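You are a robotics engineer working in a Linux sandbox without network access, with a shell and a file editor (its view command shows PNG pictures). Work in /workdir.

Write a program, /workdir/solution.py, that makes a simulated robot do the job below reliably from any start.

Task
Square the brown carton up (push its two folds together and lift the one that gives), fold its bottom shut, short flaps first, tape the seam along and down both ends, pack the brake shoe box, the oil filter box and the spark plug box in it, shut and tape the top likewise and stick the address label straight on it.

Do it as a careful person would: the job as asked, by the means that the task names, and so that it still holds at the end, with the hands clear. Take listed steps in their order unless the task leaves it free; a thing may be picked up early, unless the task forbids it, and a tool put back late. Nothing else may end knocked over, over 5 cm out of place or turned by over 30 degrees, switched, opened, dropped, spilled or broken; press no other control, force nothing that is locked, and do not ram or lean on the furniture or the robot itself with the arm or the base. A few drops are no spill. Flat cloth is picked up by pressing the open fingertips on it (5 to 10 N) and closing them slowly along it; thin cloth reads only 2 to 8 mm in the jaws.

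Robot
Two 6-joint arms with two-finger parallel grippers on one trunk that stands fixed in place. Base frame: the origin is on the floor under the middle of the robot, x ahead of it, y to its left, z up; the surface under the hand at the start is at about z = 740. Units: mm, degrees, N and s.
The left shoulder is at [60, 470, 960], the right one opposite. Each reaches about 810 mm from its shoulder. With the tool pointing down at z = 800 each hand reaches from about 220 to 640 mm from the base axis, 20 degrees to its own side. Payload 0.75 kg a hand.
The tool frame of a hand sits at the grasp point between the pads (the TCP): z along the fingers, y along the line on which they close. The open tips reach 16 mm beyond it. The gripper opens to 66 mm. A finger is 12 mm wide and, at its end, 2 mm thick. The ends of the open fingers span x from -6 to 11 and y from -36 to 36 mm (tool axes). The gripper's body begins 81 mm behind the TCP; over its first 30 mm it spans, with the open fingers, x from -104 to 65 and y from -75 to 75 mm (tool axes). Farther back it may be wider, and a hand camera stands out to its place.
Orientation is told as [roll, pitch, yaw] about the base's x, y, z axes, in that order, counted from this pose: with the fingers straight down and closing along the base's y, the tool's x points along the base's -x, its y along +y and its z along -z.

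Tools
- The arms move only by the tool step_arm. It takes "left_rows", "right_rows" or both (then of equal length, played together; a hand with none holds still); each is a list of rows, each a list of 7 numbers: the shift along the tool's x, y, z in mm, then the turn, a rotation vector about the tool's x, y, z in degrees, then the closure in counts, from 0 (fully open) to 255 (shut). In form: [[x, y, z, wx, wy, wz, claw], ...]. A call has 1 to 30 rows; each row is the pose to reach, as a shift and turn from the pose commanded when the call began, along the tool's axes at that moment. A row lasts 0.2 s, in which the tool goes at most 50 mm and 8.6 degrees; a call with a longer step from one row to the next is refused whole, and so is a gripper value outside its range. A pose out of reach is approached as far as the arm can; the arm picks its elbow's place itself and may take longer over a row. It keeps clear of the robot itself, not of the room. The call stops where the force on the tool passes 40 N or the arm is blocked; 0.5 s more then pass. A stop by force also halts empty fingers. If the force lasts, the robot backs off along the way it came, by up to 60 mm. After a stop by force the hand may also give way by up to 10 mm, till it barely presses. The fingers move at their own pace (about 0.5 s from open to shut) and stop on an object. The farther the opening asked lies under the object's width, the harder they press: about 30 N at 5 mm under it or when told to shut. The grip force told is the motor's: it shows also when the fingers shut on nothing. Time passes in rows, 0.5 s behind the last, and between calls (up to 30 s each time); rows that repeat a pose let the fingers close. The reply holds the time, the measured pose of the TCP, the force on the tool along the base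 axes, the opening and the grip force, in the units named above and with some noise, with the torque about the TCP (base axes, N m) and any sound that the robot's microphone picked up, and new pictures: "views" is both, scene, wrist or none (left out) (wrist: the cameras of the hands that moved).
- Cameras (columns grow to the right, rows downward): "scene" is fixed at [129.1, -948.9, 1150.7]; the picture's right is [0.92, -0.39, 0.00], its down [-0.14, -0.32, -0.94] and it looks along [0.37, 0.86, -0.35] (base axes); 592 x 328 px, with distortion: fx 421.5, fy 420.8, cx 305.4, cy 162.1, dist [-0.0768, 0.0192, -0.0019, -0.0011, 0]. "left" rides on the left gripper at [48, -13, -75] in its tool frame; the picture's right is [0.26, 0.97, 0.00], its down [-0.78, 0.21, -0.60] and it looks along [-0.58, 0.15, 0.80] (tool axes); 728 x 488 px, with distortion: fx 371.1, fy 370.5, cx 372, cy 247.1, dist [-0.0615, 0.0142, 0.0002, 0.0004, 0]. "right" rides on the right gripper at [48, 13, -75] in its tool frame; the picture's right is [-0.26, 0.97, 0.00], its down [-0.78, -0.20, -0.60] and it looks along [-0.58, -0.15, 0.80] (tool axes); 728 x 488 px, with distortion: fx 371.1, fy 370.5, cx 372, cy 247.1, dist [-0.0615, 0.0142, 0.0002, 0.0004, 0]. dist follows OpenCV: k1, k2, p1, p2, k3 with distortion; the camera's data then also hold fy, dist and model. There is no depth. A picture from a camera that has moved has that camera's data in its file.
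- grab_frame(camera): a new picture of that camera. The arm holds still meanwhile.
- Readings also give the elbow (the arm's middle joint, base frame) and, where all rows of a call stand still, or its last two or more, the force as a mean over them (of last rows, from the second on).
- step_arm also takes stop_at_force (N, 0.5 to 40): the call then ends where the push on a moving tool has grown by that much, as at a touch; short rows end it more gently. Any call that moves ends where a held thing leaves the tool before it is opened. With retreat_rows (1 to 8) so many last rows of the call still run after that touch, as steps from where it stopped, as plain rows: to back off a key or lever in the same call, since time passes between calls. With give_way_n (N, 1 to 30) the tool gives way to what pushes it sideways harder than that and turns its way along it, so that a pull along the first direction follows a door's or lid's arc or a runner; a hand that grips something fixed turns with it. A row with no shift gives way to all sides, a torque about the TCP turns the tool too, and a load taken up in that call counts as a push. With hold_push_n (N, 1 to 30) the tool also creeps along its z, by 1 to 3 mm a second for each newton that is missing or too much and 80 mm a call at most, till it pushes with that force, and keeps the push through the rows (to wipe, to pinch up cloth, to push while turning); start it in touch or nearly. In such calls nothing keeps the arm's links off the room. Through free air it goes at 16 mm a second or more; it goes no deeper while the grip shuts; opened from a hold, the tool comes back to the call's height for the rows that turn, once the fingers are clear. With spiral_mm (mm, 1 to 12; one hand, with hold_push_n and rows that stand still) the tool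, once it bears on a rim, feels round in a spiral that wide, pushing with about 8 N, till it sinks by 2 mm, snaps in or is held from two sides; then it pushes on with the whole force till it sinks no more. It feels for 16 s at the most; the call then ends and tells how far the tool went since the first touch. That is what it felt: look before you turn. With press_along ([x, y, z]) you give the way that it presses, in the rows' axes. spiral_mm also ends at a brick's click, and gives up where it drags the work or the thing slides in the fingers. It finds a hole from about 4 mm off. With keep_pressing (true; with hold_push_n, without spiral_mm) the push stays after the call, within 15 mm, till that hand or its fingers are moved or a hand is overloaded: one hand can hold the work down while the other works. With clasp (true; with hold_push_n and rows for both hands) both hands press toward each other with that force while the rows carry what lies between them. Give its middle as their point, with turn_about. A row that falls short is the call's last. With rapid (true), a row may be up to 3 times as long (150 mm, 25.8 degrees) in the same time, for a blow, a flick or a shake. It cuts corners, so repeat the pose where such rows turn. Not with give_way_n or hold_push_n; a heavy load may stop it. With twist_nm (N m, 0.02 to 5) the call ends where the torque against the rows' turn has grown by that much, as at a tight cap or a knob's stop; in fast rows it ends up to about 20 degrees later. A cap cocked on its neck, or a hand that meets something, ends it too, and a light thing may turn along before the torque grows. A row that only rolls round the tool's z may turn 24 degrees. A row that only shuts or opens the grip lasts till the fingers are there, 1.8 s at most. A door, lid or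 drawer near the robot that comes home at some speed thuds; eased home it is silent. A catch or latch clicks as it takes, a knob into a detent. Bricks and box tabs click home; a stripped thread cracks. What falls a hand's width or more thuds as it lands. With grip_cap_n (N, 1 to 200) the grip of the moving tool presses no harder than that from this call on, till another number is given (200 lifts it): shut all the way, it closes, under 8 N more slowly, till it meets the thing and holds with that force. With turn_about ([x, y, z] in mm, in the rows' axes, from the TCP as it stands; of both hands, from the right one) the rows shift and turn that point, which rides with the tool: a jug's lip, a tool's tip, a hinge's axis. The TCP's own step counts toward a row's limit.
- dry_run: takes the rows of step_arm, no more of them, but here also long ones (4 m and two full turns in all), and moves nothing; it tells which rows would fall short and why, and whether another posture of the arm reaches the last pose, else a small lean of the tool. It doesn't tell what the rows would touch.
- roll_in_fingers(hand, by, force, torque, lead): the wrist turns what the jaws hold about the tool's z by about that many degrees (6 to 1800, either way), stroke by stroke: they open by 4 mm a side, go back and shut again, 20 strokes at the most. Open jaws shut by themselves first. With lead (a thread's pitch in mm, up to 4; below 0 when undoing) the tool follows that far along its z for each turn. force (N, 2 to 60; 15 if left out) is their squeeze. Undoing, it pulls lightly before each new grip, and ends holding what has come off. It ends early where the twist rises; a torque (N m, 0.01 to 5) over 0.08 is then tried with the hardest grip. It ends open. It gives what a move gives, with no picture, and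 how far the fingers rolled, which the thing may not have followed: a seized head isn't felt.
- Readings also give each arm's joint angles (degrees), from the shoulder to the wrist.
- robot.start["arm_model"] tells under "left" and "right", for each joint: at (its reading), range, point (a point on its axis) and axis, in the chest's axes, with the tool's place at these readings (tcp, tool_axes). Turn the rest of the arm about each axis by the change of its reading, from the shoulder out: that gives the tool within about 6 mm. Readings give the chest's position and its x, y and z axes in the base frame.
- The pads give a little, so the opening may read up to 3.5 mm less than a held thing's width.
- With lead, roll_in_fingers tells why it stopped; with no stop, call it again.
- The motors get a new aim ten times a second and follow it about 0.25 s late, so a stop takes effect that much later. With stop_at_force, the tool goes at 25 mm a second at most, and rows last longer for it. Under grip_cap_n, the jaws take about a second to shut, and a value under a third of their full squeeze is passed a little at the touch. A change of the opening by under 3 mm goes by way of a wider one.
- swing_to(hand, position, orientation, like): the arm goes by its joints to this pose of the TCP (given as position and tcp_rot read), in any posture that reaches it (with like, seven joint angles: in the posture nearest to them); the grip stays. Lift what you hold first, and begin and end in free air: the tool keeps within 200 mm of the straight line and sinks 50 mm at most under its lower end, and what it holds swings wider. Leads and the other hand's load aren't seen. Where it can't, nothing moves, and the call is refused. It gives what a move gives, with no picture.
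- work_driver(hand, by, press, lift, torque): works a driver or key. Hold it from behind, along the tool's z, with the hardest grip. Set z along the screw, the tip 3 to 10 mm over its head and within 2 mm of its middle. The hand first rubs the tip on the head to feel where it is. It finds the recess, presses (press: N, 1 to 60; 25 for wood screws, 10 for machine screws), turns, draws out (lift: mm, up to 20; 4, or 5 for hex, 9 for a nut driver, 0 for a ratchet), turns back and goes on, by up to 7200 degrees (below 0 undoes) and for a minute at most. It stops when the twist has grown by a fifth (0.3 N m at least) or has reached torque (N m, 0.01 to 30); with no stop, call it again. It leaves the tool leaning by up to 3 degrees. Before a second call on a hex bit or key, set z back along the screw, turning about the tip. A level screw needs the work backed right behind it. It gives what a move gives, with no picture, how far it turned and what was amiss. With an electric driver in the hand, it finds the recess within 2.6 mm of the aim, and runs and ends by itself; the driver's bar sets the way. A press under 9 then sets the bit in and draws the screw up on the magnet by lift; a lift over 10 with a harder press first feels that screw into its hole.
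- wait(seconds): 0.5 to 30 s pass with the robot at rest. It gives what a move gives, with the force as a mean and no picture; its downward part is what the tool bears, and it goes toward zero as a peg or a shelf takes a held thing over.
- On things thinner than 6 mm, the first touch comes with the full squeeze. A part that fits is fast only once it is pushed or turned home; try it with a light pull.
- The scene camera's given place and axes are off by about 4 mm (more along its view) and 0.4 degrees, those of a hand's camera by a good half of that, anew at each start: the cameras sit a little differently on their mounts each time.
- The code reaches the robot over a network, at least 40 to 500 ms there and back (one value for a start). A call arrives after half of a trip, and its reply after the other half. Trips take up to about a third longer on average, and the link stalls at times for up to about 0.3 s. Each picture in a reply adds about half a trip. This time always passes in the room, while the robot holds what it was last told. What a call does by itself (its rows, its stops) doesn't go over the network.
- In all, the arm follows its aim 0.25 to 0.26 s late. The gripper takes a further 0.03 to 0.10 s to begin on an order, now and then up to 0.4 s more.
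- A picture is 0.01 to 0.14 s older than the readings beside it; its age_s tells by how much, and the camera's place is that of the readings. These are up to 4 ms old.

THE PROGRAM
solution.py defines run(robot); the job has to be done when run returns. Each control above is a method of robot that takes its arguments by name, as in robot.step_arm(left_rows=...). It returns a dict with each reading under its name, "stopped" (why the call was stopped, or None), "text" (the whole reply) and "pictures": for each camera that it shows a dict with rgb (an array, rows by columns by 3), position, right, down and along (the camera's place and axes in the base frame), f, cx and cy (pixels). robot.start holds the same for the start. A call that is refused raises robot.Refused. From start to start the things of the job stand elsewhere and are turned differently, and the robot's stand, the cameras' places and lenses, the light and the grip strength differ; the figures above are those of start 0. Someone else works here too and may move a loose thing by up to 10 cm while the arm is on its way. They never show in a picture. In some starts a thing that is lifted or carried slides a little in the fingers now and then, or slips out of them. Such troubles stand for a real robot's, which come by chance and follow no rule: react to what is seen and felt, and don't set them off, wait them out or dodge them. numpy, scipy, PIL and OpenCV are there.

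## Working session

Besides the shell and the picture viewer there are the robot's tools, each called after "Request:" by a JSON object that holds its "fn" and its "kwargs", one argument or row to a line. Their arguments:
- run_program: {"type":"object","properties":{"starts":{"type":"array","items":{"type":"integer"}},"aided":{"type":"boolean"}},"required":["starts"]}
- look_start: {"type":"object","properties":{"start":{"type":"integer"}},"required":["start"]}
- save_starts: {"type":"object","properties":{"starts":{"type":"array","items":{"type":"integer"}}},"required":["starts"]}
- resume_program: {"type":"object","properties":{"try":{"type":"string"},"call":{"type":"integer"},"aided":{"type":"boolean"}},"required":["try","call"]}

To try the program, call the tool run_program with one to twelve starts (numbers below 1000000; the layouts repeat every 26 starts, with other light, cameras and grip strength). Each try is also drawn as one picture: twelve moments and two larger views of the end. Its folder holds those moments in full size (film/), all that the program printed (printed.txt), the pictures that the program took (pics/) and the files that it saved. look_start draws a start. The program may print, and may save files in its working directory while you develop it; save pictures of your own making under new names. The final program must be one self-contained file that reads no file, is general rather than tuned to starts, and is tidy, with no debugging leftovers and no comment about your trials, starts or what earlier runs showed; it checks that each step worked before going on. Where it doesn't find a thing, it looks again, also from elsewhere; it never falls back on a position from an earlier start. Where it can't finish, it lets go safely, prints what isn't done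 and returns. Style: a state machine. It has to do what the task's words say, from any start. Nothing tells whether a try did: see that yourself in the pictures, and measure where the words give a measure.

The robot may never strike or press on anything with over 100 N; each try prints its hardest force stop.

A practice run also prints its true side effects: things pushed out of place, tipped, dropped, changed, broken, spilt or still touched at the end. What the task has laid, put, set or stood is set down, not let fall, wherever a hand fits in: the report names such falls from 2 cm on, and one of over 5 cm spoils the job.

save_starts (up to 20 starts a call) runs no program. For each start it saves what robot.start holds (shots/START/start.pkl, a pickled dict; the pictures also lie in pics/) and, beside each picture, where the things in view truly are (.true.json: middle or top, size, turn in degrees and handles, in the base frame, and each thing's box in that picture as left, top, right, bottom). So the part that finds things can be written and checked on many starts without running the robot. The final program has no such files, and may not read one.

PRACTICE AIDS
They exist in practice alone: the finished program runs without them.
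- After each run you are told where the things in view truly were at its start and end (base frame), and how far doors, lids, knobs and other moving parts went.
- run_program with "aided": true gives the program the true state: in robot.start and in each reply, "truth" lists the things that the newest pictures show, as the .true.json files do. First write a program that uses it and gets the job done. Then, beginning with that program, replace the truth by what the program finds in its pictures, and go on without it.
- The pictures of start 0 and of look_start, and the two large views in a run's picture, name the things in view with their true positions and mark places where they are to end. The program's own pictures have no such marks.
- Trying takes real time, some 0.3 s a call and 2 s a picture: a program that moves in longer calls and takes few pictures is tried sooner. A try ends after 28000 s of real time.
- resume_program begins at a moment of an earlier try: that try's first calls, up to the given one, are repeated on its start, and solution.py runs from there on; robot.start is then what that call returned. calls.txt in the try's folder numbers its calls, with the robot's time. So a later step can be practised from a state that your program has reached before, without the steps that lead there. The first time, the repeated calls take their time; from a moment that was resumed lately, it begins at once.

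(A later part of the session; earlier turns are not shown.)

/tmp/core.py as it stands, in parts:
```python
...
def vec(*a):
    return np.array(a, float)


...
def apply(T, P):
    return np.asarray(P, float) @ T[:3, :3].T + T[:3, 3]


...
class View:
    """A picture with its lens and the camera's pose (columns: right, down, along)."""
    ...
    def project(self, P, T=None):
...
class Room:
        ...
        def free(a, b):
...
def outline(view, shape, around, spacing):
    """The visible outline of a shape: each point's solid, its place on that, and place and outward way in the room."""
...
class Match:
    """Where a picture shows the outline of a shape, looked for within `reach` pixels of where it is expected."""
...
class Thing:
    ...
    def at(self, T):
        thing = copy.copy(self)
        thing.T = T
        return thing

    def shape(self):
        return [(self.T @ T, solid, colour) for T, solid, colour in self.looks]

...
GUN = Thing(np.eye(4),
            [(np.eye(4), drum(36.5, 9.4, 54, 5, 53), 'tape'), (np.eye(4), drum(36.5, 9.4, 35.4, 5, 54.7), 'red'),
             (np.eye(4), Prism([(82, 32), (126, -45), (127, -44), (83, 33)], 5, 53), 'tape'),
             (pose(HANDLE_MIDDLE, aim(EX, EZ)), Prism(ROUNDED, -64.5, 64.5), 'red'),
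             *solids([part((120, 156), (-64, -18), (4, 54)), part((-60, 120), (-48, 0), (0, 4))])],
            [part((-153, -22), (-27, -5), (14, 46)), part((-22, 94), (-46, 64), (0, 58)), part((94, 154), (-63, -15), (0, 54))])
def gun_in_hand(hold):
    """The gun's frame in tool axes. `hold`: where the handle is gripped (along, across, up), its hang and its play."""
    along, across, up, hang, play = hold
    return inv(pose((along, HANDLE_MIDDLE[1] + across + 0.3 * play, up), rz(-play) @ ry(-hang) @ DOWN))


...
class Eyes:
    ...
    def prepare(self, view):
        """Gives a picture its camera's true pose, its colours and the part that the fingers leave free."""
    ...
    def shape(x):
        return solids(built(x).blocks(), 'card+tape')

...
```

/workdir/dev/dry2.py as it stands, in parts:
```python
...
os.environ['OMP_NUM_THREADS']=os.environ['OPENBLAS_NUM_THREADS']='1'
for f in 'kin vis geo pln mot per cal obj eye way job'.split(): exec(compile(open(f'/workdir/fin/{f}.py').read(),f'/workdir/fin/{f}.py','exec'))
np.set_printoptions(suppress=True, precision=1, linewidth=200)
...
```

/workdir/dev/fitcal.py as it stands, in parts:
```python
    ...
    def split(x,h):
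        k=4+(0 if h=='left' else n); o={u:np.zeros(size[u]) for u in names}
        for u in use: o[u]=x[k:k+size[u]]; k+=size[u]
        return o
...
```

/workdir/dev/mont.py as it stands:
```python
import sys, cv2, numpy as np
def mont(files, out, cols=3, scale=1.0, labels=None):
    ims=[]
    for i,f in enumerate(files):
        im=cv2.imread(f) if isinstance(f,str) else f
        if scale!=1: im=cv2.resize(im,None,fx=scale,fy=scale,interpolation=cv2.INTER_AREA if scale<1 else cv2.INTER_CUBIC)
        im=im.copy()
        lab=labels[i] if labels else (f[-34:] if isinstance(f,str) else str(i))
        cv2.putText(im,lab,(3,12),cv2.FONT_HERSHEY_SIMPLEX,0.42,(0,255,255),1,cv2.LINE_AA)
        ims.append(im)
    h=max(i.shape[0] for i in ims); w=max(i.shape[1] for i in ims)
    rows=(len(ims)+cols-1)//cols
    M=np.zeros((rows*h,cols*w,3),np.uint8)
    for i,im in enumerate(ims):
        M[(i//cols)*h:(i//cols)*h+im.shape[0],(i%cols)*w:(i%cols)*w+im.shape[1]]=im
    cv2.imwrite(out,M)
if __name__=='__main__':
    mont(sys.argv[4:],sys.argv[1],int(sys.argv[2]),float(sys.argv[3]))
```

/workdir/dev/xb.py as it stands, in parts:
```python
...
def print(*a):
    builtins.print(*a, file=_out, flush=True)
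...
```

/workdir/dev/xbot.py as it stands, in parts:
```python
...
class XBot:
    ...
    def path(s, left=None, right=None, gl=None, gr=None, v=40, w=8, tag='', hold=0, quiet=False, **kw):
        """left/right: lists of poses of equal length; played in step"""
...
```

View /workdir/runs/052_start11/film.png

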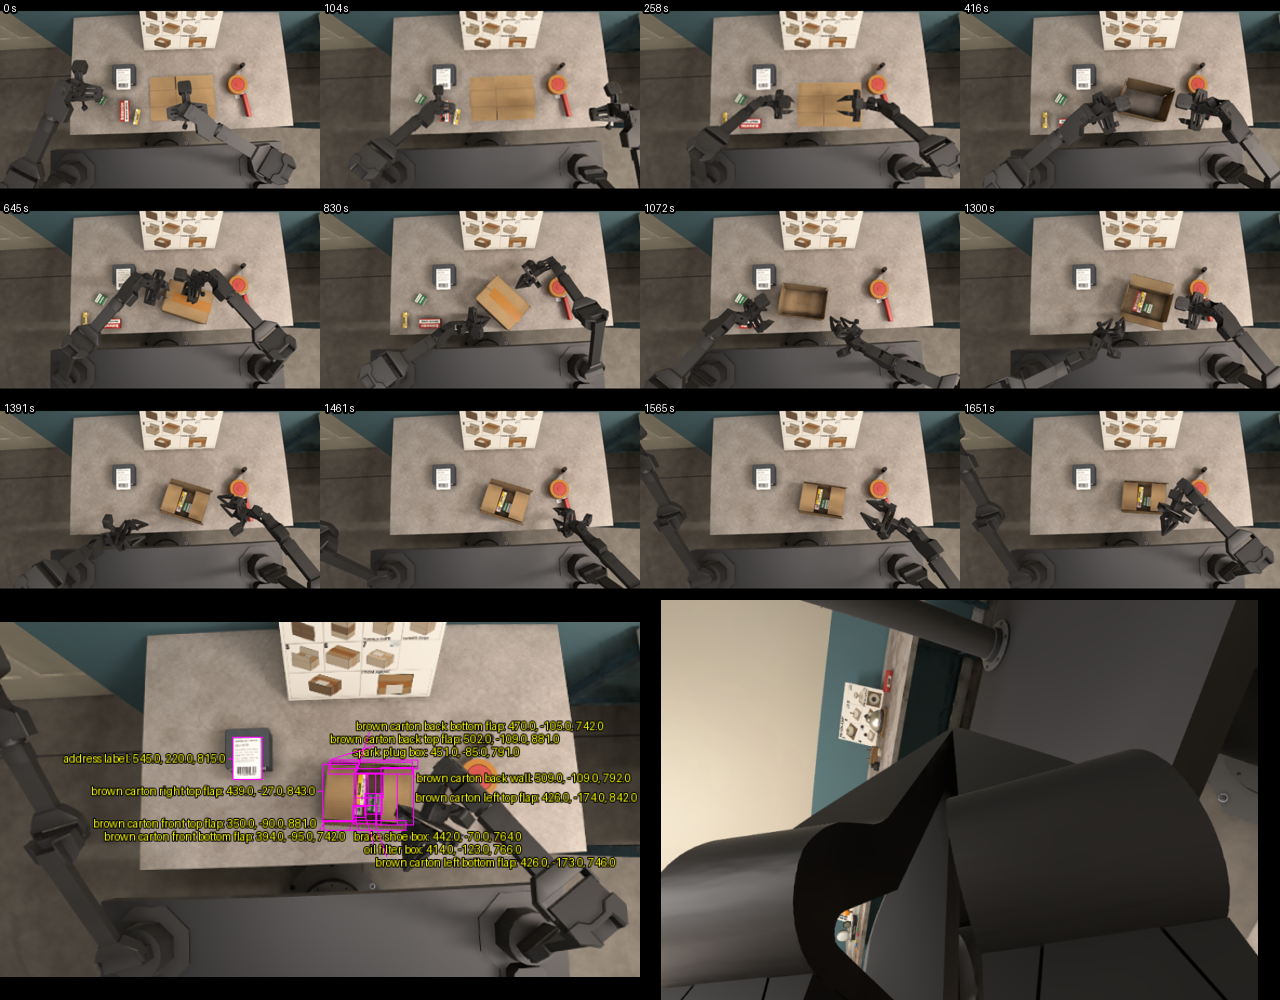

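```bash
cd /workdir/runs; for s in 0 5 11; do echo start $s; stat -c '%y %n' 052_start$s/ck*.pk | cut -c12-19,50- | sed -n '1p;2p;5p;7p;10p;14p;18p;22p;$p' | tr '\n' ' '; stat -c '%y' 052_start$s/film.png 052_start$s/pics/004_left.png| cut -c12-19; done; grep -v fit_carton.r50 052_start0/out.txt | cut -c1-200 | head -30; grep -n "square:\|feel" 052_start11/det.txt | cut -c1-260 | sed 's/<lambda>:2383>//; s/>move:659>call2:2337//'
```

```text
start 0
12:32:47000_survey.pk 12:34:44031_make_room.pk 12:37:09104_make_room.pk 12:37:56126_square.pk 12:43:51269_square.pk 12:43:51269_square.pk 00:00:00
start 5
12:32:46000_survey.pk 12:34:51033_make_room.pk 12:36:25072_square.pk 12:43:18253_square.pk 12:48:05378_square.pk 00:00:00
start 11
12:32:46k000_survey.pk 12:34:51k031_make_room.pk 12:36:43k076_square.pk 12:40:32k160_stand.pk 12:43:17k208_tape.pk 12:51:57k347_turn.pk 12:59:19k461_spread.pk 13:03:03k541_fold_short.pk 13:13:23k722_fold_long.pk 00:00:00
#0 t0 cpu1 == survey
   (471,-298,-75) front[ 0.7  3.  -0.5] back[ 1.5  3.2 -0.3] bb 0/0 rb 0/ tape [ 444. -644.][2.8 1.6 0. ] label[555.  17.][0.  3.6 0.6] brake[407.  75.][-1.5  2.6  0.2] oil f[292. -13.][-0.6  2.2  0.4
#31 t67 cpu21 == make_room
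  #35 sight brake[407.  75.][-43.5 -79.4  -4.8] NONE
  #43 TROUBLE the brake shoe box has been moved make_room:2020>move_box:1876>close_in:1790
  #57 fit_carton r0.0 0.92 n461 moved [-0.1 -1.4] 0 (471,-300,-75) back[ 1.5  1.9 -0.9] front[ 0.6  1.7 -0.5] rb 0/-0 bb 0/0 lb 0/0 shear 2/2 fb 0/0
#57 t131 cpu24 == make_room
  #62 sight brake[449. 157.][-1.3  3.3  0.3] 
  #80 sight brake[371. 270.][-2.4  3.3  0.8] 
#80 t162 cpu24 == make_room
  #84 sight oil f[293. -13.][ 0.1  2.3 -0.4] 
  #104 sight oil f[490. 192.][-2.1  3.2 -0.4] 
#104 t195 cpu26 == make_room
  #109 sight spark[273. 159.][-1.7  2.5  0.6] 
  #126 sight spark[550. 309.][-3.1  3.4  0.5] 
#126 t231 cpu27 == make_room
#126 t231 cpu27 == square
  #142 fit_carton r0.0 0.92 n412 moved [13.7  4.4] 10 (364,-266,-65) back[ 2.5  2.6 -0.6] front[ 1.8  2.3 -0.5] rb 0/-0 bb 0/0 shear 2/2 lb 0/0 fb 0/0
  #162 fit_carton r0.0 0.88 n419 moved [ 7.3 -1.1] 2 (357,-271,-91) back[ 0.6  2.9 -1.5] front[-0.   2.8 -0.5] lb 0/0 rb 0/-0 fb 0/0 shear 2/2 bb 0/0
  #186 TROUBLE the carton has not stayed square square:2047>need:1664
  #199 fit_carton r0.0 0.90 n466 moved [-0.3  0.4] 0 (358,-283,-92) back[ 1.8  3.3 -1.7] front[ 1.8  3.2 -0.5] lb 0/0 shear 1/2 fb 0/0 rb 0/-0 bb 0/0
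#199 t372 cpu38 == square
  #223 TROUBLE the carton has not stayed square square:2047>need:1664
  #235 fit_carton r0.0 0.92 n479 moved [-0.4 -0.7] 0 (357,-290,-91) back[ 1.1  2.7 -1.4] front[ 1.6  3.6 -0.5] lb 0/0 shear 2/2 fb 0/0 rb 0/-0 bb 0/0
#235 t449 cpu43 == square
  #256 TROUBLE the carton has not stayed square square:2047>need:1664
  #269 fit_carton r0.0 0.93 n486 moved [0.2 0. ] 0 (356,-294,-91) back[ 2.1  2.7 -1. ] front[ 1.2  3.6 -0.5] lb 0/0 shear 2/2 fb 0/0 rb 0/-0 bb 0/0
#269 t524 cpu49 == square
  #292 TROUBLE the carton has not stayed square square:2047>need:1664
  #305 fit_carton r0.0 0.91 n486 moved [ 0.1 -0.6] 0 (354,-308,-88) back[ 1.2  3.2 -1.3] front[ 1.4  3.  -0.5] lb 0/0 shear 2/2 fb 0/0 rb 0/0 bb 0/0
70:77 t185 square:2029>drag_flat:2059>approach:1742>begin:1707>travel:713>call2:2337 rows20   | l at[440.  36. 779.] lag[-2.7  1.3  0.8] p[0. 0. 0.] F[-9. 10.  2.] w0.0
71:78 t189 square:2029>drag_flat:2059>approach:1742>begin:1707>travel:713>call2:2337 rows16   | r at[ 442. -236.  777.] lag[-1.  -0.4 -0.7] p[0. 0. 0.] F[-7. -4.  3.] w0.0
72:79 t190 square:2029>drag_flat:2059>approach:1742>begin:1708>settle:739>call2:2337 rows1   | l at[442.  34. 777.] lag[-0.8 -0.3 -0.7] p[0. 0. 0.] F[-8. 10.  1.] w0.0 | r at[ 443. -236.  777.] lag[-0.2 -0.9 -0.8] p[0. 0. 0.] F[-6. -4.  2.] w0.0
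73:80 t191 square:2029>drag_flat:2059>approach:1742>begin:1708>settle:739>call2:2337 rows1   | r at[ 444. -236.  779.] lag[ 1.  -0.1  1.3] p[0. 0. 0.] F[-7. -5.  1.] w0.0
74:81 t192 square:2029>drag_flat:2059>approach:1742>begin:1708>settle:739>call2:2337 rows1   | r at[ 443. -233.  779.] lag[0.6 1.9 1.3] p[0. 0. 0.] F[2. 0. 2.] w0.0
75:83 t195 square:2029>drag_flat:2061 rows10   | l at[439.  36. 750.] lag[-3.4  1.9  2.3] p[ 0.  0. -7.] F[-12.  14.  18.] w0.0 | r at[ 440. -235.  753.] lag[-2.8  0.2  4.6] p[ 0.  0. -7.] F[-2. -2. 18.] w0.0
76:84 t198 square:2029>drag_flat:2062 rows10   | l at[407.   8. 751.] lag[9.5 3.4 2.8] p[-1.9 -1.3 -7. ] F[ 9. -6.  3.] w0.0 | r at[ 389. -262.  753.] lag[5.8 3.  5.3] p[-2.1 -1.  -7. ] F[9. 4. 4.] w0.0
77:85 t200 square:2029>drag_flat:2064 rows4   | l at[404.   7. 751.] lag[6.5 2.  3.1] p[0. 0. 0.] F[ 5. -5. -1.] w0.0 | r at[ 388. -262.  753.] lag[4.6 2.6 5. ] p[0. 0. 0.] F[ 4.  1. -2.] w0.0
78:86 t201 square:2029>drag_flat:2065 rows4   | l at[399.   4. 777.] lag[ 1.5 -0.2 -1.5] p[0. 0. 0.] F[ 0.  0. -4.] w0.0 | r at[ 384. -263.  779.] lag[0.6 1.7 1.3] p[0. 0. 0.] F[ 1.  0. -5.] w0.0
79:87 t204 square:2029>drag_flat:2066>glance:1733>views_of:1727>begin:1707>travel:713>call2:2337 rows7   | l at[337.   8. 922.] lag[ 0.3  1.5 -0.2] p[0. 0. 0.] F[ 8. -9.  0.] w0.0
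80:88 t206 square:2029>drag_flat:2066>glance:1733>views_of:1727>begin:1707>travel:715>grip:692 rows4   | l at[336.  10. 921.] lag[-1.   2.9 -1.4] p[0. 0. 0.] F[ 3. -4. -2.] w66.0
81:89 t209 square:2029>drag_flat:2066>glance:1733>views_of:1727>begin:1707>travel:713>call2:2337 rows11   | r at[ 325. -261.  923.] lag[ 0.3 -0.6 -0. ] p[0. 0. 0.] F[ 6.  3. -0.] w0.0
82:90 t211 square:2029>drag_flat:2066>glance:1733>views_of:1727>begin:1707>travel:715>grip:692 rows4   | r at[ 324. -261.  923.] lag[-1.  -0.7 -0.3] p[0. 0. 0.] F[ 4.  1. -1.] w66.0
83:91 t212 square:2029>drag_flat:2066>glance:1733>views_of:1727>begin:1708>settle:739>call2:2337 rows1   | l at[338.   7. 925.] lag[ 0.9 -0.1  2.5] p[0. 0. 0.] F[-5.  9. -1.] w66.0 | r at[ 324. -261.  923.] lag[-0.5 -0.2 -0.1] p[0. 0. 0.] F[-4. -
84:92 t213 square:2029>drag_flat:2066>glance:1733>views_of:1727>begin:1708>settle:739>call2:2337 rows1   | l at[338.   6. 923.] lag[ 1.5 -0.4  0.9] p[0. 0. 0.] F[-5.  7. -1.] w66.0
85:93 t214 square:2029>drag_flat:2066>glance:1733>views_of:1727>begin:1708>settle:739>call2:2337 rows1   | l at[337.   5. 924.] lag[-0.2 -1.4  1.2] p[0. 0. 0.] F[ 7. -9.  1.] w66.0
87:97 t218 square:2030>approach:1742>begin:1707>travel:713>call2:2337 rows9   | l at[398.  76. 768.] lag[-1.4  0.3 -0.2] p[0. 0. 0.] F[ 2. -1.  4.] w44.0
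88:98 t221 square:2030>approach:1742>begin:1707>travel:713>call2:2337 rows11   | r at[ 368. -326.  767.] lag[ 0.6 -0.3 -0.4] p[0. 0. 0.] F[1. 1. 3.] w44.0
89:99 t222 square:2030>approach:1742>begin:1708>settle:739>call2:2337 rows1   | l at[398.  78. 766.] lag[-1.2  2.1 -2.2] p[0. 0. 0.] F[-7.  6.  1.] w44.0
90:100 t223 square:2030>approach:1742>begin:1708>settle:739>call2:2337 rows1   | l at[398.  76. 768.] lag[-0.9  0.1 -0.2] p[0. 0. 0.] F[-7.  4.  2.] w44.0
91:102 t226 square:2031 rows6   | l at[399.  71. 744.] lag[ 0.5 -1.7  1.4] p[0. 0. 0.] F[-6.  5.  4.] w44.0 | r at[ 367. -323.  746.] lag[-1.  -0.1 -0.4] p[0. 0. 0.] F[-3. -1.  4.] w44.0
92:103 t226 square:2032>settle:739>call2:2337 rows1   | l at[400.  71. 744.] lag[ 1.1 -1.8  1.3] p[0. 0. 0.] F[ 2. -2.  4.] w44.0 | r at[ 366. -323.  745.] lag[-1.3 -0.4 -1. ] p[0. 0. 0.] F[-4. -0.  4.] w44.0
93:104 t228 square:2032>settle:739>call2:2337 rows1   | l at[400.  72. 744.] lag[ 0.9 -1.2  1.3] p[0. 0. 0.] F[ 6. -5. -5.] w44.0 | r at[ 368. -322.  745.] lag[ 0.2  0.2 -0.9] p[0. 0. 0.] F[-5.  0.  4.] w44.0
94:105 t229 square:2032>settle:739>call2:2337 rows1   | l at[400.  72. 744.] lag[ 1.1 -1.   1.6] p[0. 0. 0.] F[ 6. -6. -3.] w44.0 | r at[ 370. -322.  747.] lag[1.8 0.9 0.6] p[0. 0. 0.] F[ 4.  0. -6.] w44.0
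95:106 t230 square:2034>feel_table:1963 rows5   | l at[401.  72. 743.] lag[ 1.9 -0.4  5.4] p[0. 0. 0.] F[-4.  5. 10.] w44.5 | r at[ 370. -322.  743.] lag[2.2 0.2 4.5] p[0. 0. 0.] F[-5. -3. 16.] w44.7
96:107 t235 square:2036 rows19   | l at[388.  53. 744.] lag[-10.1  -6.7  -0.1] p[-0.4 -5.   0. ] F[-5.  6.  4.] w44.0 | r at[ 365. -298.  792.] lag[-3.9  5.5  0.1] p[0.4 5.  0. ] F[-2. -1. -6.] w44.0
97:108 t241 square:2037 rows25   | l at[399.  67. 745.] lag[0.7 0.7 1.7] p[0. 0. 0.] F[ 7. -5. -5.] w44.0 | r at[ 379. -196.  877.] lag[ 1.3 -0.5  1.3] p[0. 0. 0.] F[-6. -3.  1.] w44.0
98:109 t247 square:2037 rows25   | l at[396.  42. 841.] lag[-0.   2.7 -2.2] p[0. 0. 0.] F[ 0.  1. -6.] w44.0 | r at[ 381. -159.  880.] lag[ 0.1  1.1 -0. ] p[0. 0. 0.] F[-5. -2.  1.] w44.0
99:110 t252 square:2037 rows23   | l at[394.  -2. 900.] lag[ 0.7  1.6 -1.4] p[0. 0. 0.] F[ 0.  1. -5.] w44.0 | r at[ 381. -159.  880.] lag[0.5 1.5 0.3] p[0. 0. 0.] F[-3. -2.  1.] w44.0
100:111 t258 square:2038 rows24   | l at[397.  63. 782.] lag[-1.   3.2 -2. ] p[0. 0. 0.] F[-3.  4.  1.] w44.0 | r at[ 381. -158.  880.] lag[1.  2.2 0.4] p[0. 0. 0.] F[-3. -0.  1.] w44.0
101:112 t264 square:2038 rows24   | l at[400. 107. 788.] lag[-1.4  3.2 -0.4] p[0. 0. 0.] F[ 2.  0. -4.] w44.0 | r at[ 374. -218.  907.] lag[-1.8 -0.1  0.4] p[0. 0. 0.] F[ 6.  2. -4.] w44.0
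102:113 t267 square:2042>views_of:1727>begin:1707>travel:713>call2:2337 rows10   | l at[368.  98. 970.] lag[-0.6  1.4 -1.7] p[0. 0. 0.] F[ 5. -5.  0.] w44.0
103:114 t268 square:2042>views_of:1727>begin:1707>travel:715>grip:692 rows4   | l at[368.  98. 971.] lag[-0.5  2.2 -0.4] p[0. 0. 0.] F[ 5. -6. -1.] w66.0
104:115 t273 square:2042>views_of:1727>begin:1707>travel:713>call2:2337 rows20   | r at[ 358. -206.  962.] lag[-0.9  0.2 -1.2] p[0. 0. 0.] F[ 0. -1. -5.] w44.0
105:116 t275 square:2042>views_of:1727>begin:1707>travel:715>grip:692 rows4   | r at[ 359. -206.  963.] lag[-0.5  0.7  0.3] p[0. 0. 0.] F[ 2. -0. -4.] w66.0
106:117 t276 square:2042>views_of:1727>begin:1708>settle:739>call2:2337 rows1   | l at[368.  95. 974.] lag[-0.7 -1.4  2.7] p[0. 0. 0.] F[-5.  6. -2.] w66.0
107:118 t277 square:2042>views_of:1727>begin:1708>settle:739>call2:2337 rows1   | l at[370.  95. 972.] lag[ 1.4 -0.8  0.4] p[0. 0. 0.] F[-1.  3.  0.] w66.0
108:119 t278 square:2042>views_of:1727>begin:1708>settle:739>call2:2337 rows1   | l at[369.  94. 972.] lag[ 0.6 -2.   0.6] p[0. 0. 0.] F[ 6. -8.  1.] w66.0
113:  #122 TROUBLE the carton has not stayed square square:2047>need:1664
125:135 t300 square:2030>approach:1742>begin:1707>travel:713>call2:2337 rows6   | l at[414.  61. 769.] lag[1.  1.3 0.6] p[0. 0. 0.] F[ 2. -1.  2.] w66.0
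126:136 t305 square:2030>approach:1742>begin:1707>travel:713>call2:2337 rows18   | r at[ 368. -343.  768.] lag[-2.  -1.3  0.5] p[0. 0. 0.] F[-5. -1.  3.] w44.0
127:137 t306 square:2030>approach:1742>begin:1708>settle:739>call2:2337 rows1   | l at[412.  60. 767.] lag[-0.9  0.8 -0.8] p[0. 0. 0.] F[-7.  7.  2.] w66.0 | r at[ 371. -340.  767.] lag[ 1.   1.6 -0.3] p[0. 0. 0.] F[-4. -1.  3.] w44.0
128:138 t307 square:2030>approach:1742>begin:1708>settle:739>call2:2337 rows1   | l at[412.  60. 768.] lag[-0.2  0.3 -0.2] p[0. 0. 0.] F[-6.  5.  2.] w66.0 | r at[ 370. -340.  767.] lag[ 0.2  1.4 -0.7] p[0. 0. 0.] F[ 0.  1. -5.] w44.0
129:139 t308 square:2030>approach:1742>begin:1708>settle:739>call2:2337 rows1   | r at[ 368. -343.  766.] lag[-1.6 -1.  -1. ] p[0. 0. 0.] F[-2. -0. -5.] w44.0
130:141 t310 square:2031 rows6   | l at[413.  57. 745.] lag[1.  0.4 2.4] p[0. 0. 0.] F[-5.  6.  4.] w66.0 | r at[ 369. -340.  746.] lag[-0.5 -1.4 -0.2] p[0. 0. 0.] F[-3. -1.  4.] w44.0
131:142 t311 square:2032>settle:739>call2:2337 rows1   | l at[414.  56. 744.] lag[ 1.8 -0.3  1.2] p[0. 0. 0.] F[-8.  9.  8.] w65.6 | r at[ 369. -339.  746.] lag[-0.6 -0.6 -0.2] p[0. 0. 0.] F[-5. -0.  2.] w44.0
132:143 t312 square:2032>settle:739>call2:2337 rows1   | l at[414.  54. 744.] lag[ 1.9 -2.2  1.7] p[0. 0. 0.] F[1. 1. 6.] w66.0
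133:144 t313 square:2032>settle:739>call2:2337 rows1   | l at[414.  55. 744.] lag[ 2.  -1.7  1.4] p[0. 0. 0.] F[ 6. -3.  7.] w66.0
134:145 t315 square:2034>feel_table:1963 rows5   | l at[415.  54. 744.] lag[ 2.2 -2.   5.5] p[0. 0. 0.] F[-5.  8. 11.] w66.0 | r at[ 372. -338.  743.] lag[2.1 0.7 4.6] p[0. 0. 0.] F[-6. -7. 18.] w45.2
135:146 t320 square:2036 rows19   | l at[412.  48. 744.] lag[ 0.   4.9 -0.2] p[-0.3 -5.   0. ] F[-7. 15.  6.] w66.0 | r at[ 374. -327.  790.] lag[ 3.3 -8.5 -1.5] p[0.3 5.  0. ] F[ -2. -11.  -4.] w44.0
136:147 t326 square:2037 rows25   | l at[416.  52. 745.] lag[4.  2.2 1.7] p[0. 0. 0.] F[ 6. -3. -3.] w66.0 | r at[ 386. -214.  887.] lag[ 9.5 -2.3 12.1] p[0. 0. 0.] F[-0. -5.  7.] w43.9
137:148 t331 square:2037 rows25   | l at[410.  27. 837.] lag[-0.4  3.6 -6.2] p[0. 0. 0.] F[ 0.  3. -5.] w66.0 | r at[ 381. -178.  879.] lag[ 2.8 -2.4 -0.8] p[0. 0. 0.] F[-5. -4.  2.] w44.0
138:149 t337 square:2037 rows23   | l at[415. -12. 896.] lag[ 6.5  8.  -5.6] p[0. 0. 0.] F[ 0.  6. -5.] w66.0 | r at[ 385. -182.  879.] lag[ 6.5 -6.  -1.1] p[0. 0. 0.] F[-3. -8.  4.] w43.9
139:150 t342 square:2038 rows24   | l at[411.  46. 782.] lag[-0.2  2.4 -2.4] p[0. 0. 0.] F[-6.  7.  3.] w66.0 | r at[ 381. -177.  879.] lag[ 2.6 -0.7 -0.8] p[0. 0. 0.] F[-3. -3.  1.] w44.0
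140:151 t348 square:2038 rows24   | l at[413.  87. 785.] lag[-1.2 -0.1 -3.2] p[0. 0. 0.] F[ 0. -1. -6.] w66.0 | r at[ 375. -233.  906.] lag[0.3 0.3 0.1] p[0. 0. 0.] F[ 2.  1. -4.] w44.0
141:152 t351 square:2042>views_of:1727>begin:1707>travel:713>call2:2337 rows10   | l at[364.  79. 972.] lag[ 0.7 -2.1  0.8] p[0. 0. 0.] F[ 5. -6. -0.] w66.0
142:153 t356 square:2042>views_of:1727>begin:1707>travel:713>call2:2337 rows20   | r at[ 354. -223.  961.] lag[ 0.4 -1.7 -1.9] p[0. 0. 0.] F[-1. -1. -5.] w44.0
143:154 t358 square:2042>views_of:1727>begin:1707>travel:715>grip:692 rows4   | r at[ 355. -223.  962.] lag[ 0.5 -1.5 -0.8] p[0. 0. 0.] F[-0. -1. -4.] w66.0
144:155 t359 square:2042>views_of:1727>begin:1708>settle:739>call2:2337 rows1   | l at[363.  81. 972.] lag[-0.4 -0.4  0.2] p[0. 0. 0.] F[ 6. -7.  1.] w66.0 | r at[ 354. -220.  964.] lag[0.2 1.4 1.2] p[0. 0. 0.] F[ 6. -0. -1.] w66.0
145:156 t360 square:2042>views_of:1727>begin:1708>settle:739>call2:2337 rows1   | r at[ 353. -221.  963.] lag[-1.3  0.9  0.4] p[0. 0. 0.] F[0. 0. 2.] w66.0
146:157 t361 square:2042>views_of:1727>begin:1708>settle:739>call2:2337 rows1   | r at[ 353. -220.  963.] lag[-0.7  1.7  0.3] p[0. 0. 0.] F[1. 0. 3.] w66.0stat: cannot statx '052_start0/pics/004_left.png': No such file or directory
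stat: cannot statx '052_start5/pics/004_left.png': No such file or directory
stat: cannot statx '052_start11/pics/004_left.png': No such file or directory
```

```bash
cd /workdir/runs; cat > /workdir/dev/det.sh <<'E'
#!/bin/bash
# det.sh RUN first last
awk -v a=$2 -v b=$3 '{n=$1; sub("#","",n); n+=0} n>=a && n<=b' /workdir/runs/$1/det.txt | grep -v "settle\|>grip" | sed -E 's/<lambda>:[0-9]+>//; s/>(move|call2|need):[0-9]+//g; s/(approach|begin|travel|views_of|glance|close_in):[0-9]+/\1/g; s/ p\[0\. 0\. 0\.\]//g; s/\. / /g; s/\.\]/]/g; s/\[ +/[/g; s/  +/ /g; s/ F\[[^]]*\]//g' | cut -c1-${4:-200}
E
chmod +x /workdir/dev/det.sh; /workdir/dev/det.sh 052_start11 199 256; /workdir/dev/det.sh 052_start11 583 606; ls 052_start11/pics | head -12 | tr '\n' ' '
```

```text
199 t461 fold_long:2105>approach>begin>travel rows20 | l at[361 34 1007] lag[-0.6 0 -0.7] w29.9
200 t466 fold_long:2105>approach>begin>travel rows20 | r at[524 -90 976] lag[-0.6 -1.2 -0.4] w0.0
205 t474 fold_long:2106 rows18 | l at[421 0 971] lag[-2.3 -1.6 2.2] p[3.2 -0.9 -3.1] w30.4 | r at[465 -77 960] lag[10 -6.4 4.1] p[-2.7 0.7 -3.6] w0.0
206 t477 fold_long:2111 rows12 | l at[441 -9 923] lag[-2.3 -1.4 3.7] p[0 0 -5] w30.3 | r at[448 -69 923] lag[7.3 -2.7 3.6] p[-0 -0 -4.5] w0.0
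207 t479 fold_long:2114>lift_off:1952 rows3 | r at[448 -69 923] lag[7.4 -2.7 3.6] w0.0
208 t481 fold_long:2114>lift_off:1953 rows8 | r at[443 -67 979] lag[2.1 -0.4 -0.5] w0.0
#208 t481 cpu50 == tape
209 t487 tape:2140>take_gun:1911>close_in>begin>travel rows23 | r at[384 -459 826] lag[-1.5 -2.1 1.3] w0.0
 #212 sight tape [464 -427][0.2 -0.7 0.5] 
213 t492 tape:2140>take_gun:1912 rows5 | r at[386 -458 789] lag[3 -0.5 -0.2] w53.7
217 t497 tape:2140>take_gun:1914 rows6 | r at[383 -456 755] lag[-0.5 1.8 1.3] w53.7
219 t505 tape:2140>take_gun:1917 rows26 | r at[445 -445 993] lag[-2 0.7 -4.3] w21.8
220 t508 tape:2140>take_gun:1919 rows9 | r at[468 -441 1076] lag[-1 0.8 -1.8] w21.8
 #221 hold [-100.3 0.2 28.3 79.3 0.7] 0.34 n95 [9.1 -1 0.7]
222 t514 tape:2143>carry_gun:1933 rows20 | r at[431 -24 984] lag[-6.3 2.5 -4.4] w21.8
 #226 hold [-91.5 0.6 27.3 82.8 -1 ] 0.48 n126 [3.1 -7.1 2.1]
227 t521 tape:2145>roll:2138 rows13 heard: rip | r at[433 -59 921] lag[5.2 -1 11.3] p[0 0 -6] w22.1
 #228 hold [-94 0.6 28 81 4 ] 0.32 n87 [6.9 -5.4 3.6]
229 t526 tape:2148>roll:2138 rows16 heard: rip, rip, rip | r at[416 -102 933] lag[-0.4 0.1 4.8] p[0 0 -6] w22.1
230 t530 tape:2148>roll:2138 rows15 heard: rip, rip | r at[395 -157 932] lag[-1.2 -2.3 -0.5] p[0 0 -6] w22.3
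 #231 hold [-87.4 0.1 28.3 80.2 3.4] 0.40 n108 [4 -11.8 2.9]
232 t534 tape:2148>roll:2138 rows9 heard: rip | r at[382 -194 932] lag[-1.6 -0.7 0.2] p[0 0 -6] w22.3
233 t538 tape:2150>roll:2138 rows13 | r at[379 -204 959] lag[-1.7 -1.4 -1.3] w21.8
 #234 hold [-85.5 -0.3 28.6 80.2 -2.5] 0.35 n58 [2.9 -14.4 1.9]
235 t542 tape:2152>roll:2138 rows9 | r at[385 -221 923] lag[8.4 -7.8 9.8] w21.8
236 t543 tape:2153>lift_off:1952 rows3 | l at[448 -6 923] lag[4.8 1.6 3.8] w29.9
237 t545 tape:2153>lift_off:1953 rows4 | l at[448 -4 949] lag[4 3.6 -0.4] w29.9
238 t548 tape:2155>begin>travel rows12 | l at[457 37 892] lag[-0.9 -1.7 0.4] w0.0
242 t554 tape:2156 rows5 | l at[461 25 893] lag[9.9 9.4 1.7] w0.0
243 t558 tape:2157>roll:2138 rows19 heard: rip | l at[438 3 893] lag[-13.2 -12.8 1.4] p[-1.8 -5.7 -1.8] w0.0 | r at[385 -196 902] lag[7.4 15.2 32.6] p[1.8 5.7 0 ] w23.0
244 t563 tape:2159>roll:2138 rows19 heard: rip | l at[439 3 893] lag[-11.4 -12.9 1.1] p[-0.9 -2.9 -0.9] w0.0 | r at[396 -189 913] lag[18.1 23.1 43.9] p[0.9 2.9 0 ] w23.0
245 t568 tape:2159>roll:2138 rows19 heard: rip | l at[440 3 893] lag[-11.3 -12.7 0.9] p[-0.9 -2.9 -0.9] w0.0 | r at[397 -182 921] lag[21 35.6 51.9] p[0.9 2.9 0 ] w24.3
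246 t569 tape:2160 rows2 | l at[449 11 893] lag[-1.6 -4.3 1 ] w0.0 | r at[396 -186 919] lag[20 31.8 49.6] w25.7
247 t575 tape:2161>roll:2138 rows29 heard: rip, rip | r at[352 -283 1000] lag[-2.6 -0.3 0.6] w21.8
248 t577 tape:2163 rows3 | l at[459 39 893] lag[0.4 0.5 1.4] w0.0
249 t582 tape:2164>lay_gun:1939>carry_gun:1933 rows23 heard: snap | r at[642 -452 803] lag[-2.3 -6.4 -0.6] w21.8
 #253 hold [-92.3 0.6 27.3 82.1 -1.6] 0.38 n100 [5.4 -3.4 4.4]
254 t588 tape:2164>lay_gun:1941 rows4 | r at[646 -451 768] lag[0.3 0.2 1.1] w21.8
255 t592 tape:2164>lay_gun:1943 rows18 | r at[514 -480 687] lag[10.9 -2.3 8.3] w21.8
256 t597 tape:2164>lay_gun:1943 rows18 | r at[379 -461 757] lag[6.5 -1.5 5.2] w21.8
583 t1350 fold_long:2105>approach>begin>travel rows20 | l at[321 38 915] lag[2 2.4 -1.5] w29.9
584 t1356 fold_long:2105>approach>begin>travel rows25 | r at[540 -116 879] lag[-0.5 -1 -2 ] w0.0
589 t1364 fold_long:2106 rows22 | l at[369 1 916] lag[-36.9 9.8 12.6] p[3.8 -1.2 -2.2] w30.1 | r at[489 -93 907] lag[33.7 -5.2 17 ] p[-3.3 1.1 -2.9] w0.0
590 t1365 fold_long:2108>let_go:2263 rows3 | l at[369 -0 915] lag[-36.6 8.4 11.5] w29.9 | r at[493 -93 910] lag[37.2 -5.6 20 ] w0.0
592 t1369 fold_long:2108>let_go:2269 rows9 | l at[360 7 940] lag[-41.6 3.7 -24.1] w42.2
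593 t1372 fold_long:2108>let_go:2269 rows9 | r at[500 -122 965] lag[36.4 -25 14.4] w0.0
594 t1377 fold_long:2109>glance>views_of>begin>travel rows11 | l at[309 34 911] lag[-40.7 2.4 -55.1] w42.2
596 t1384 fold_long:2109>glance>views_of>begin>travel rows20 | r at[401 -246 930] lag[41.8 15.3 -24 ] w0.0
 #603 fit_carton r0.0 0.71 n201 moved [-1.1 0.1] -1 (406,-106,71) back[1.6 -3.6 0.3] front[3.7 0.9 -0.7] lt 88/86 bt -27/-4 shear 93/91 ft -10/-10 rt 88/85
#603 t1390 cpu120 == fold_short
604 t1395 fold_short:2088>approach>begin>travel rows23 | l at[280 136 1089] lag[-183.9 84.8 200 ] w66.0
 #605 STOP stopped in row 11 (right hand): the force on the tool passed its limit at 48 N (the readings are from after th in fold_short:2088>approach>begin>travel
 #605 TROUBLE stopped in row 11 (right hand): the force on the tool passed its limit at 48 N (the readings are from after the stop); the commanded pose is now the measured one fold_short:2088>approach
605 t1398 fold_short:2088>approach>begin>travel rows14 stopped in row 11 (right hand): the force on the tool passed its limit at 48 N (the readings are from after the stop); the commanded pose is now 
606 t1399 let_go:2263 rows1 | l at[280 137 1090] lag[-184 85.9 201.1] w66.0 | r at[339 -378 747] lag[1.7 0.2 0.1] w66.0
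000_left.json 000_left.png 000_right.json 000_right.png 000_scene.json 000_scene.png 006_left.json 006_left.png 008_left.json 008_left.png 011_left.json 011_left.png 
```

```bash
cd /workdir/dev; cat > rl.py <<'E'
# helpers to load the views of a real run
import sys,pickle,glob,os,time,zlib,io,json
sys.path.insert(0,'/workdir/dev')
from mont import mont
for f in 'kin vis geo pln mot per cal obj eye way job'.split(): exec(compile(open(f'/workdir/fin/{f}.py').read(),f,'exec'))
np.set_printoptions(suppress=True, precision=1, linewidth=200)
class Un(pickle.Unpickler):
    def persistent_load(s,p): return None if p=='ROBOT' else globals().get(p,object)
def load(f): return Un(io.BytesIO(zlib.decompress(open(f,'rb').read()))).load()
class Run_:
    def __init__(s,name):
        s.d=glob.glob(f'/workdir/runs/{name}')[0]
        s.ns=sorted(int(os.path.basename(f)[1:-3]) for f in glob.glob(s.d+'/v[0-9]*.pk'))
        s.pics=sorted((f for f in glob.glob(s.d+'/pics/*.png')),key=lambda f:int(os.path.basename(f).split('_')[0]))[-len(s.ns):]
        s.cks={int(os.path.basename(f)[2:].split('_')[0]):f for f in sorted(glob.glob(s.d+'/ck*.pk'),key=os.path.getmtime)}
        s.job=load(s.cks[max(s.cks)])[0]
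    def ck(s,n): return load(s.cks[n])[0]
    def view(s,n):
        m=load(f'{s.d}/v{n:03d}.pk'); f=s.pics[s.ns.index(n)]; assert m['camera'] in f,(f,m['camera'])
        pic=json.load(open(f[:-4]+'.json')); pic['rgb']=cv2.imread(f)[...,::-1]
        v=View(m['camera'],pic); v.robot,v.q,v.open,v.m,v.n=m['robot'],m['q'],m['open'],m,n
        s.job.eyes.prepare(v); v.T=m['T']; return v
def overlay(v,shape,s=1,around=(),im=None,col=(255,0,0),match=True):
    if im is None: im=cv2.resize(v.rgb[...,::-1],None,fx=s,fy=s,interpolation=cv2.INTER_CUBIC).copy()
    dot=lambda p,c:cv2.circle(im,tuple(int(a) for a in ((p+.5)*s-.5)*8),8,c,-1,cv2.LINE_AA,3)
    for p in v.project(outline(v,shape,list(around),1.5)[2]):
        if abs(p).max()<2000: dot(p,col)
    if match:
        m=Match(v,shape,list(around),5,4)
        for p in (m.px if len(m.part) else []): dot(p,(0,255,0))
    return im
E
python3 - <<'E'
exec(open('rl.py').read())
R=Run_('052_start11'); ims=[]
for n,h in ((221,[-100.3,0.2,28.3,79.3,0.7]),(231,[-87.4,0.1,28.3,80.2,3.4]),(234,[-85.5,-0.3,28.6,80.2,-2.5]),(404,[-95.2,0.1,23.4,86.7,6])):
    v=R.view(n); T=v.m['tool']['right'][0]; print(v.m['truth'].get('red tape gun'))
    v.free[:]=1; ims.append(overlay(v,GUN.at(T@gun_in_hand(vec(*h))).shape()))
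mont(ims,'../view/a.png',2)
E
```

```text
{'name': 'red tape gun', 'centre': [513.0, -413.0, 1012.0], 'size': [307.0, 125.0, 58.0], 'yaw': 10.0, 'tilt': 56, 'foot_top_z': [868.0, 1156.0], 'handles': [[464.0, -439.0, 1089.0]]}
{'name': 'red tape gun', 'centre': [357.0, -250.0, 1039.0], 'size': [307.0, 125.0, 58.0], 'yaw': 75.0, 'tilt': 91, 'foot_top_z': [914.0, 1163.0], 'handles': [[332.0, -338.0, 1065.0]]}
{'name': 'red tape gun', 'centre': [338.0, -307.0, 1039.0], 'size': [307.0, 125.0, 58.0], 'yaw': 76.0, 'tilt': 92, 'foot_top_z': [926.0, 1152.0], 'handles': [[315.0, -398.0, 1056.0]]}
{'name': 'red tape gun', 'centre': [356.0, -195.0, 1039.0], 'size': [307.0, 125.0, 58.0], 'yaw': 70.0, 'tilt': 90, 'foot_top_z': [915.0, 1164.0], 'handles': [[325.0, -281.0, 1066.0]]}
```

View /workdir/view/a.png

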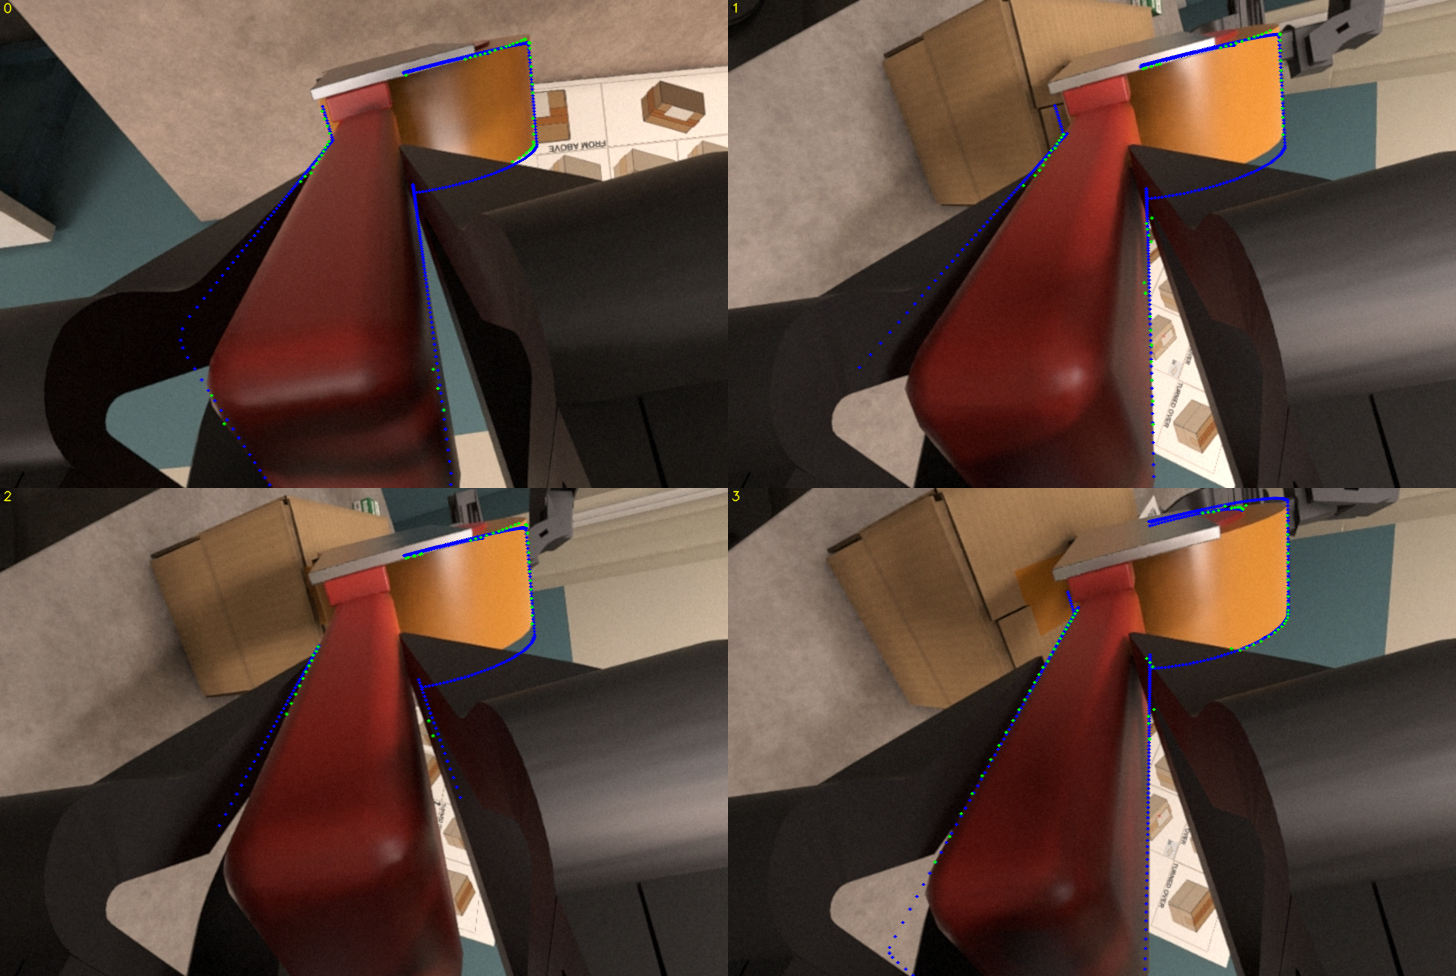

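```bash
cd /workdir/dev; sed -n 47,92p ../fin/per.py; python3 - <<'E'
exec(open('rl.py').read())
from scipy.optimize import least_squares
R=Run_('052_start11')
for n in (221,226,228,231,234,253,305,308,310,313,316,333,399,402,404,406,409,426):
    v=R.view(n); T=v.m['tool']['right'][0]; t=v.m['truth']['red tape gun']
    def res(h):
        G=T@gun_in_hand(h); return np.r_[apply(G,(0,0,29))-t['centre'],apply(G,(-93.5,-17,30))-t['handles'][0],(np.degrees(np.arccos(G[2,2]))-t['tilt'])*1.5,h[1]]
    r=least_squares(res,[-100,0,29,84,0]); print(n,r.x,np.abs(r.fun).max().round(1),round(v.m['tool']['right'][1],1))
E
grep -n "text" -r /workdir/runs/0[0-4]*/out.txt | head -3; grep -rhoi "[^.;]*\(fell short\|falls short\|out of reach\|clear of\)[^.;]*" /workdir/runs/0[0-5]*/out.txt /workdir/runs/0[0-5]*/printed.txt | sed 's/[0-9]\+/N/g' | sort | uniq -c | sort -rn | head -8 | cut -c1-300
```

```text
class Prism:
    """A convex solid: an outline (anticlockwise) raised between two heights."""

    def __init__(self, outline, low, high):
        a = np.array(outline, float)
        k, side = len(a), np.roll(a, -1, 0) - a
        out = np.column_stack([side[:, 1], -side[:, 0], np.zeros(k)]) / np.linalg.norm(side, axis=1)[:, None]
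        self.normals, self.levels = np.vstack([out, -EZ, EZ]), np.append((out[:, :2] * a).sum(1), [-low, high])
        bottom, top, i = np.insert(a, 2, low, 1), np.insert(a, 2, high, 1), np.arange(k)
        self.starts, self.ends = np.vstack([bottom, top, bottom]), np.vstack([np.roll(bottom, -1, 0), np.roll(top, -1, 0), top])
        self.faces = np.column_stack([np.tile(i, 3), np.concatenate([0 * i + k, 0 * i + k + 1, (i - 1) % k])])

    def entry(self, T, eye, rays):
        """How far along each ray it is met; infinite where it is missed."""
        height = self.levels - self.normals @ apply(inv(T), eye)
        rate = rays @ T[:3, :3] @ self.normals.T + 1e-12
        at = height / rate
        first, last = np.where(rate < 0, at, 0).max(1), np.where(rate > 0, at, np.inf).min(1)
        return np.where(first < last, first, np.inf)

    def rim(self, eye, spacing):
        """Points on its outline as seen from the eye, and the outward direction at each."""
        facing = self.normals @ eye > self.levels
        edge = np.flatnonzero(facing[self.faces].sum(1) == 1)
        along = self.ends[edge] - self.starts[edge]
        count = np.floor(np.linalg.norm(along, axis=1) / spacing + edge * 0.618 % 1).astype(int)
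        which = np.repeat(np.arange(len(edge)), count)
        share = (np.arange(count.sum()) - np.repeat(np.cumsum(count) - count, count) + 0.5) / count[which]
        points = self.starts[edge][which] + share[:, None] * along[which]
        out = np.cross(points - eye, along[which])
        out *= np.sign((out * self.normals[self.faces[edge][which]].sum(1)).sum(1))[:, None]
        return points, out / (np.linalg.norm(out, axis=1)[:, None] + 1e-9)


@functools.lru_cache(400)
def brick(x, y, z):
    return Prism([(-x, -y), (x, -y), (x, y), (-x, y)], -z, z)


def drum(x, y, radius, low, high):
    return Prism([(x + radius * math.cos(a), y + radius * math.sin(a)) for a in np.linspace(0, 2 * math.pi, 32, endpoint=False)], low, high)


def solids(blocks, colour=None):
    return [(T, brick(*half), colour) for T, half in blocks]

221 [-95.6  -2.2  30.6  82.7   0.6] 2.2 21.8
226 [-97.9   0.1  31.1  83.4  -1.3] 0.5 21.8
228 [-98.1   0.4  31.5  83.9   2.7] 0.4 22.1
231 [-97.9  -0.7  31.5  83.    4.2] 0.7 22.3
234 [-98.7  -0.6  30.2  83.6  -0.6] 1.0 21.8
253 [-95.2  -2.1  28.7  85.1  -0.7] 2.1 21.8
305 [-93.5  -2.2  31.1  82.5   0.6] 2.2 21.8
308 [-96.7   0.3  32.4  83.   -1.6] 0.3 21.8
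310 [-97.1   0.   32.3  83.5  -0.5] 0.8 21.8
313 [-97.2  -0.6  31.7  82.9   0.6] 0.6 21.8
316 [-96.6  -0.6  31.4  82.9  -0.5] 0.6 21.8
333 [-96.   -2.   30.5  83.7   0.7] 2.0 21.8
399 [-97.8  -2.5  28.5  85.    0.8] 2.5 21.8
402 [-99.4  -0.4  28.7  85.   -1. ] 0.4 21.8
404 [-99.9   0.5  29.   85.8   4.7] 0.5 22.4
406 [-99.6  -0.1  28.6  85.8   6.4] 0.8 22.6
409 [-100.5   -0.2   28.1   86.2   -0.8] 1.0 21.8
426 [-101.1   -1.8   26.8   93.    -1.2] 1.8 21.8
```

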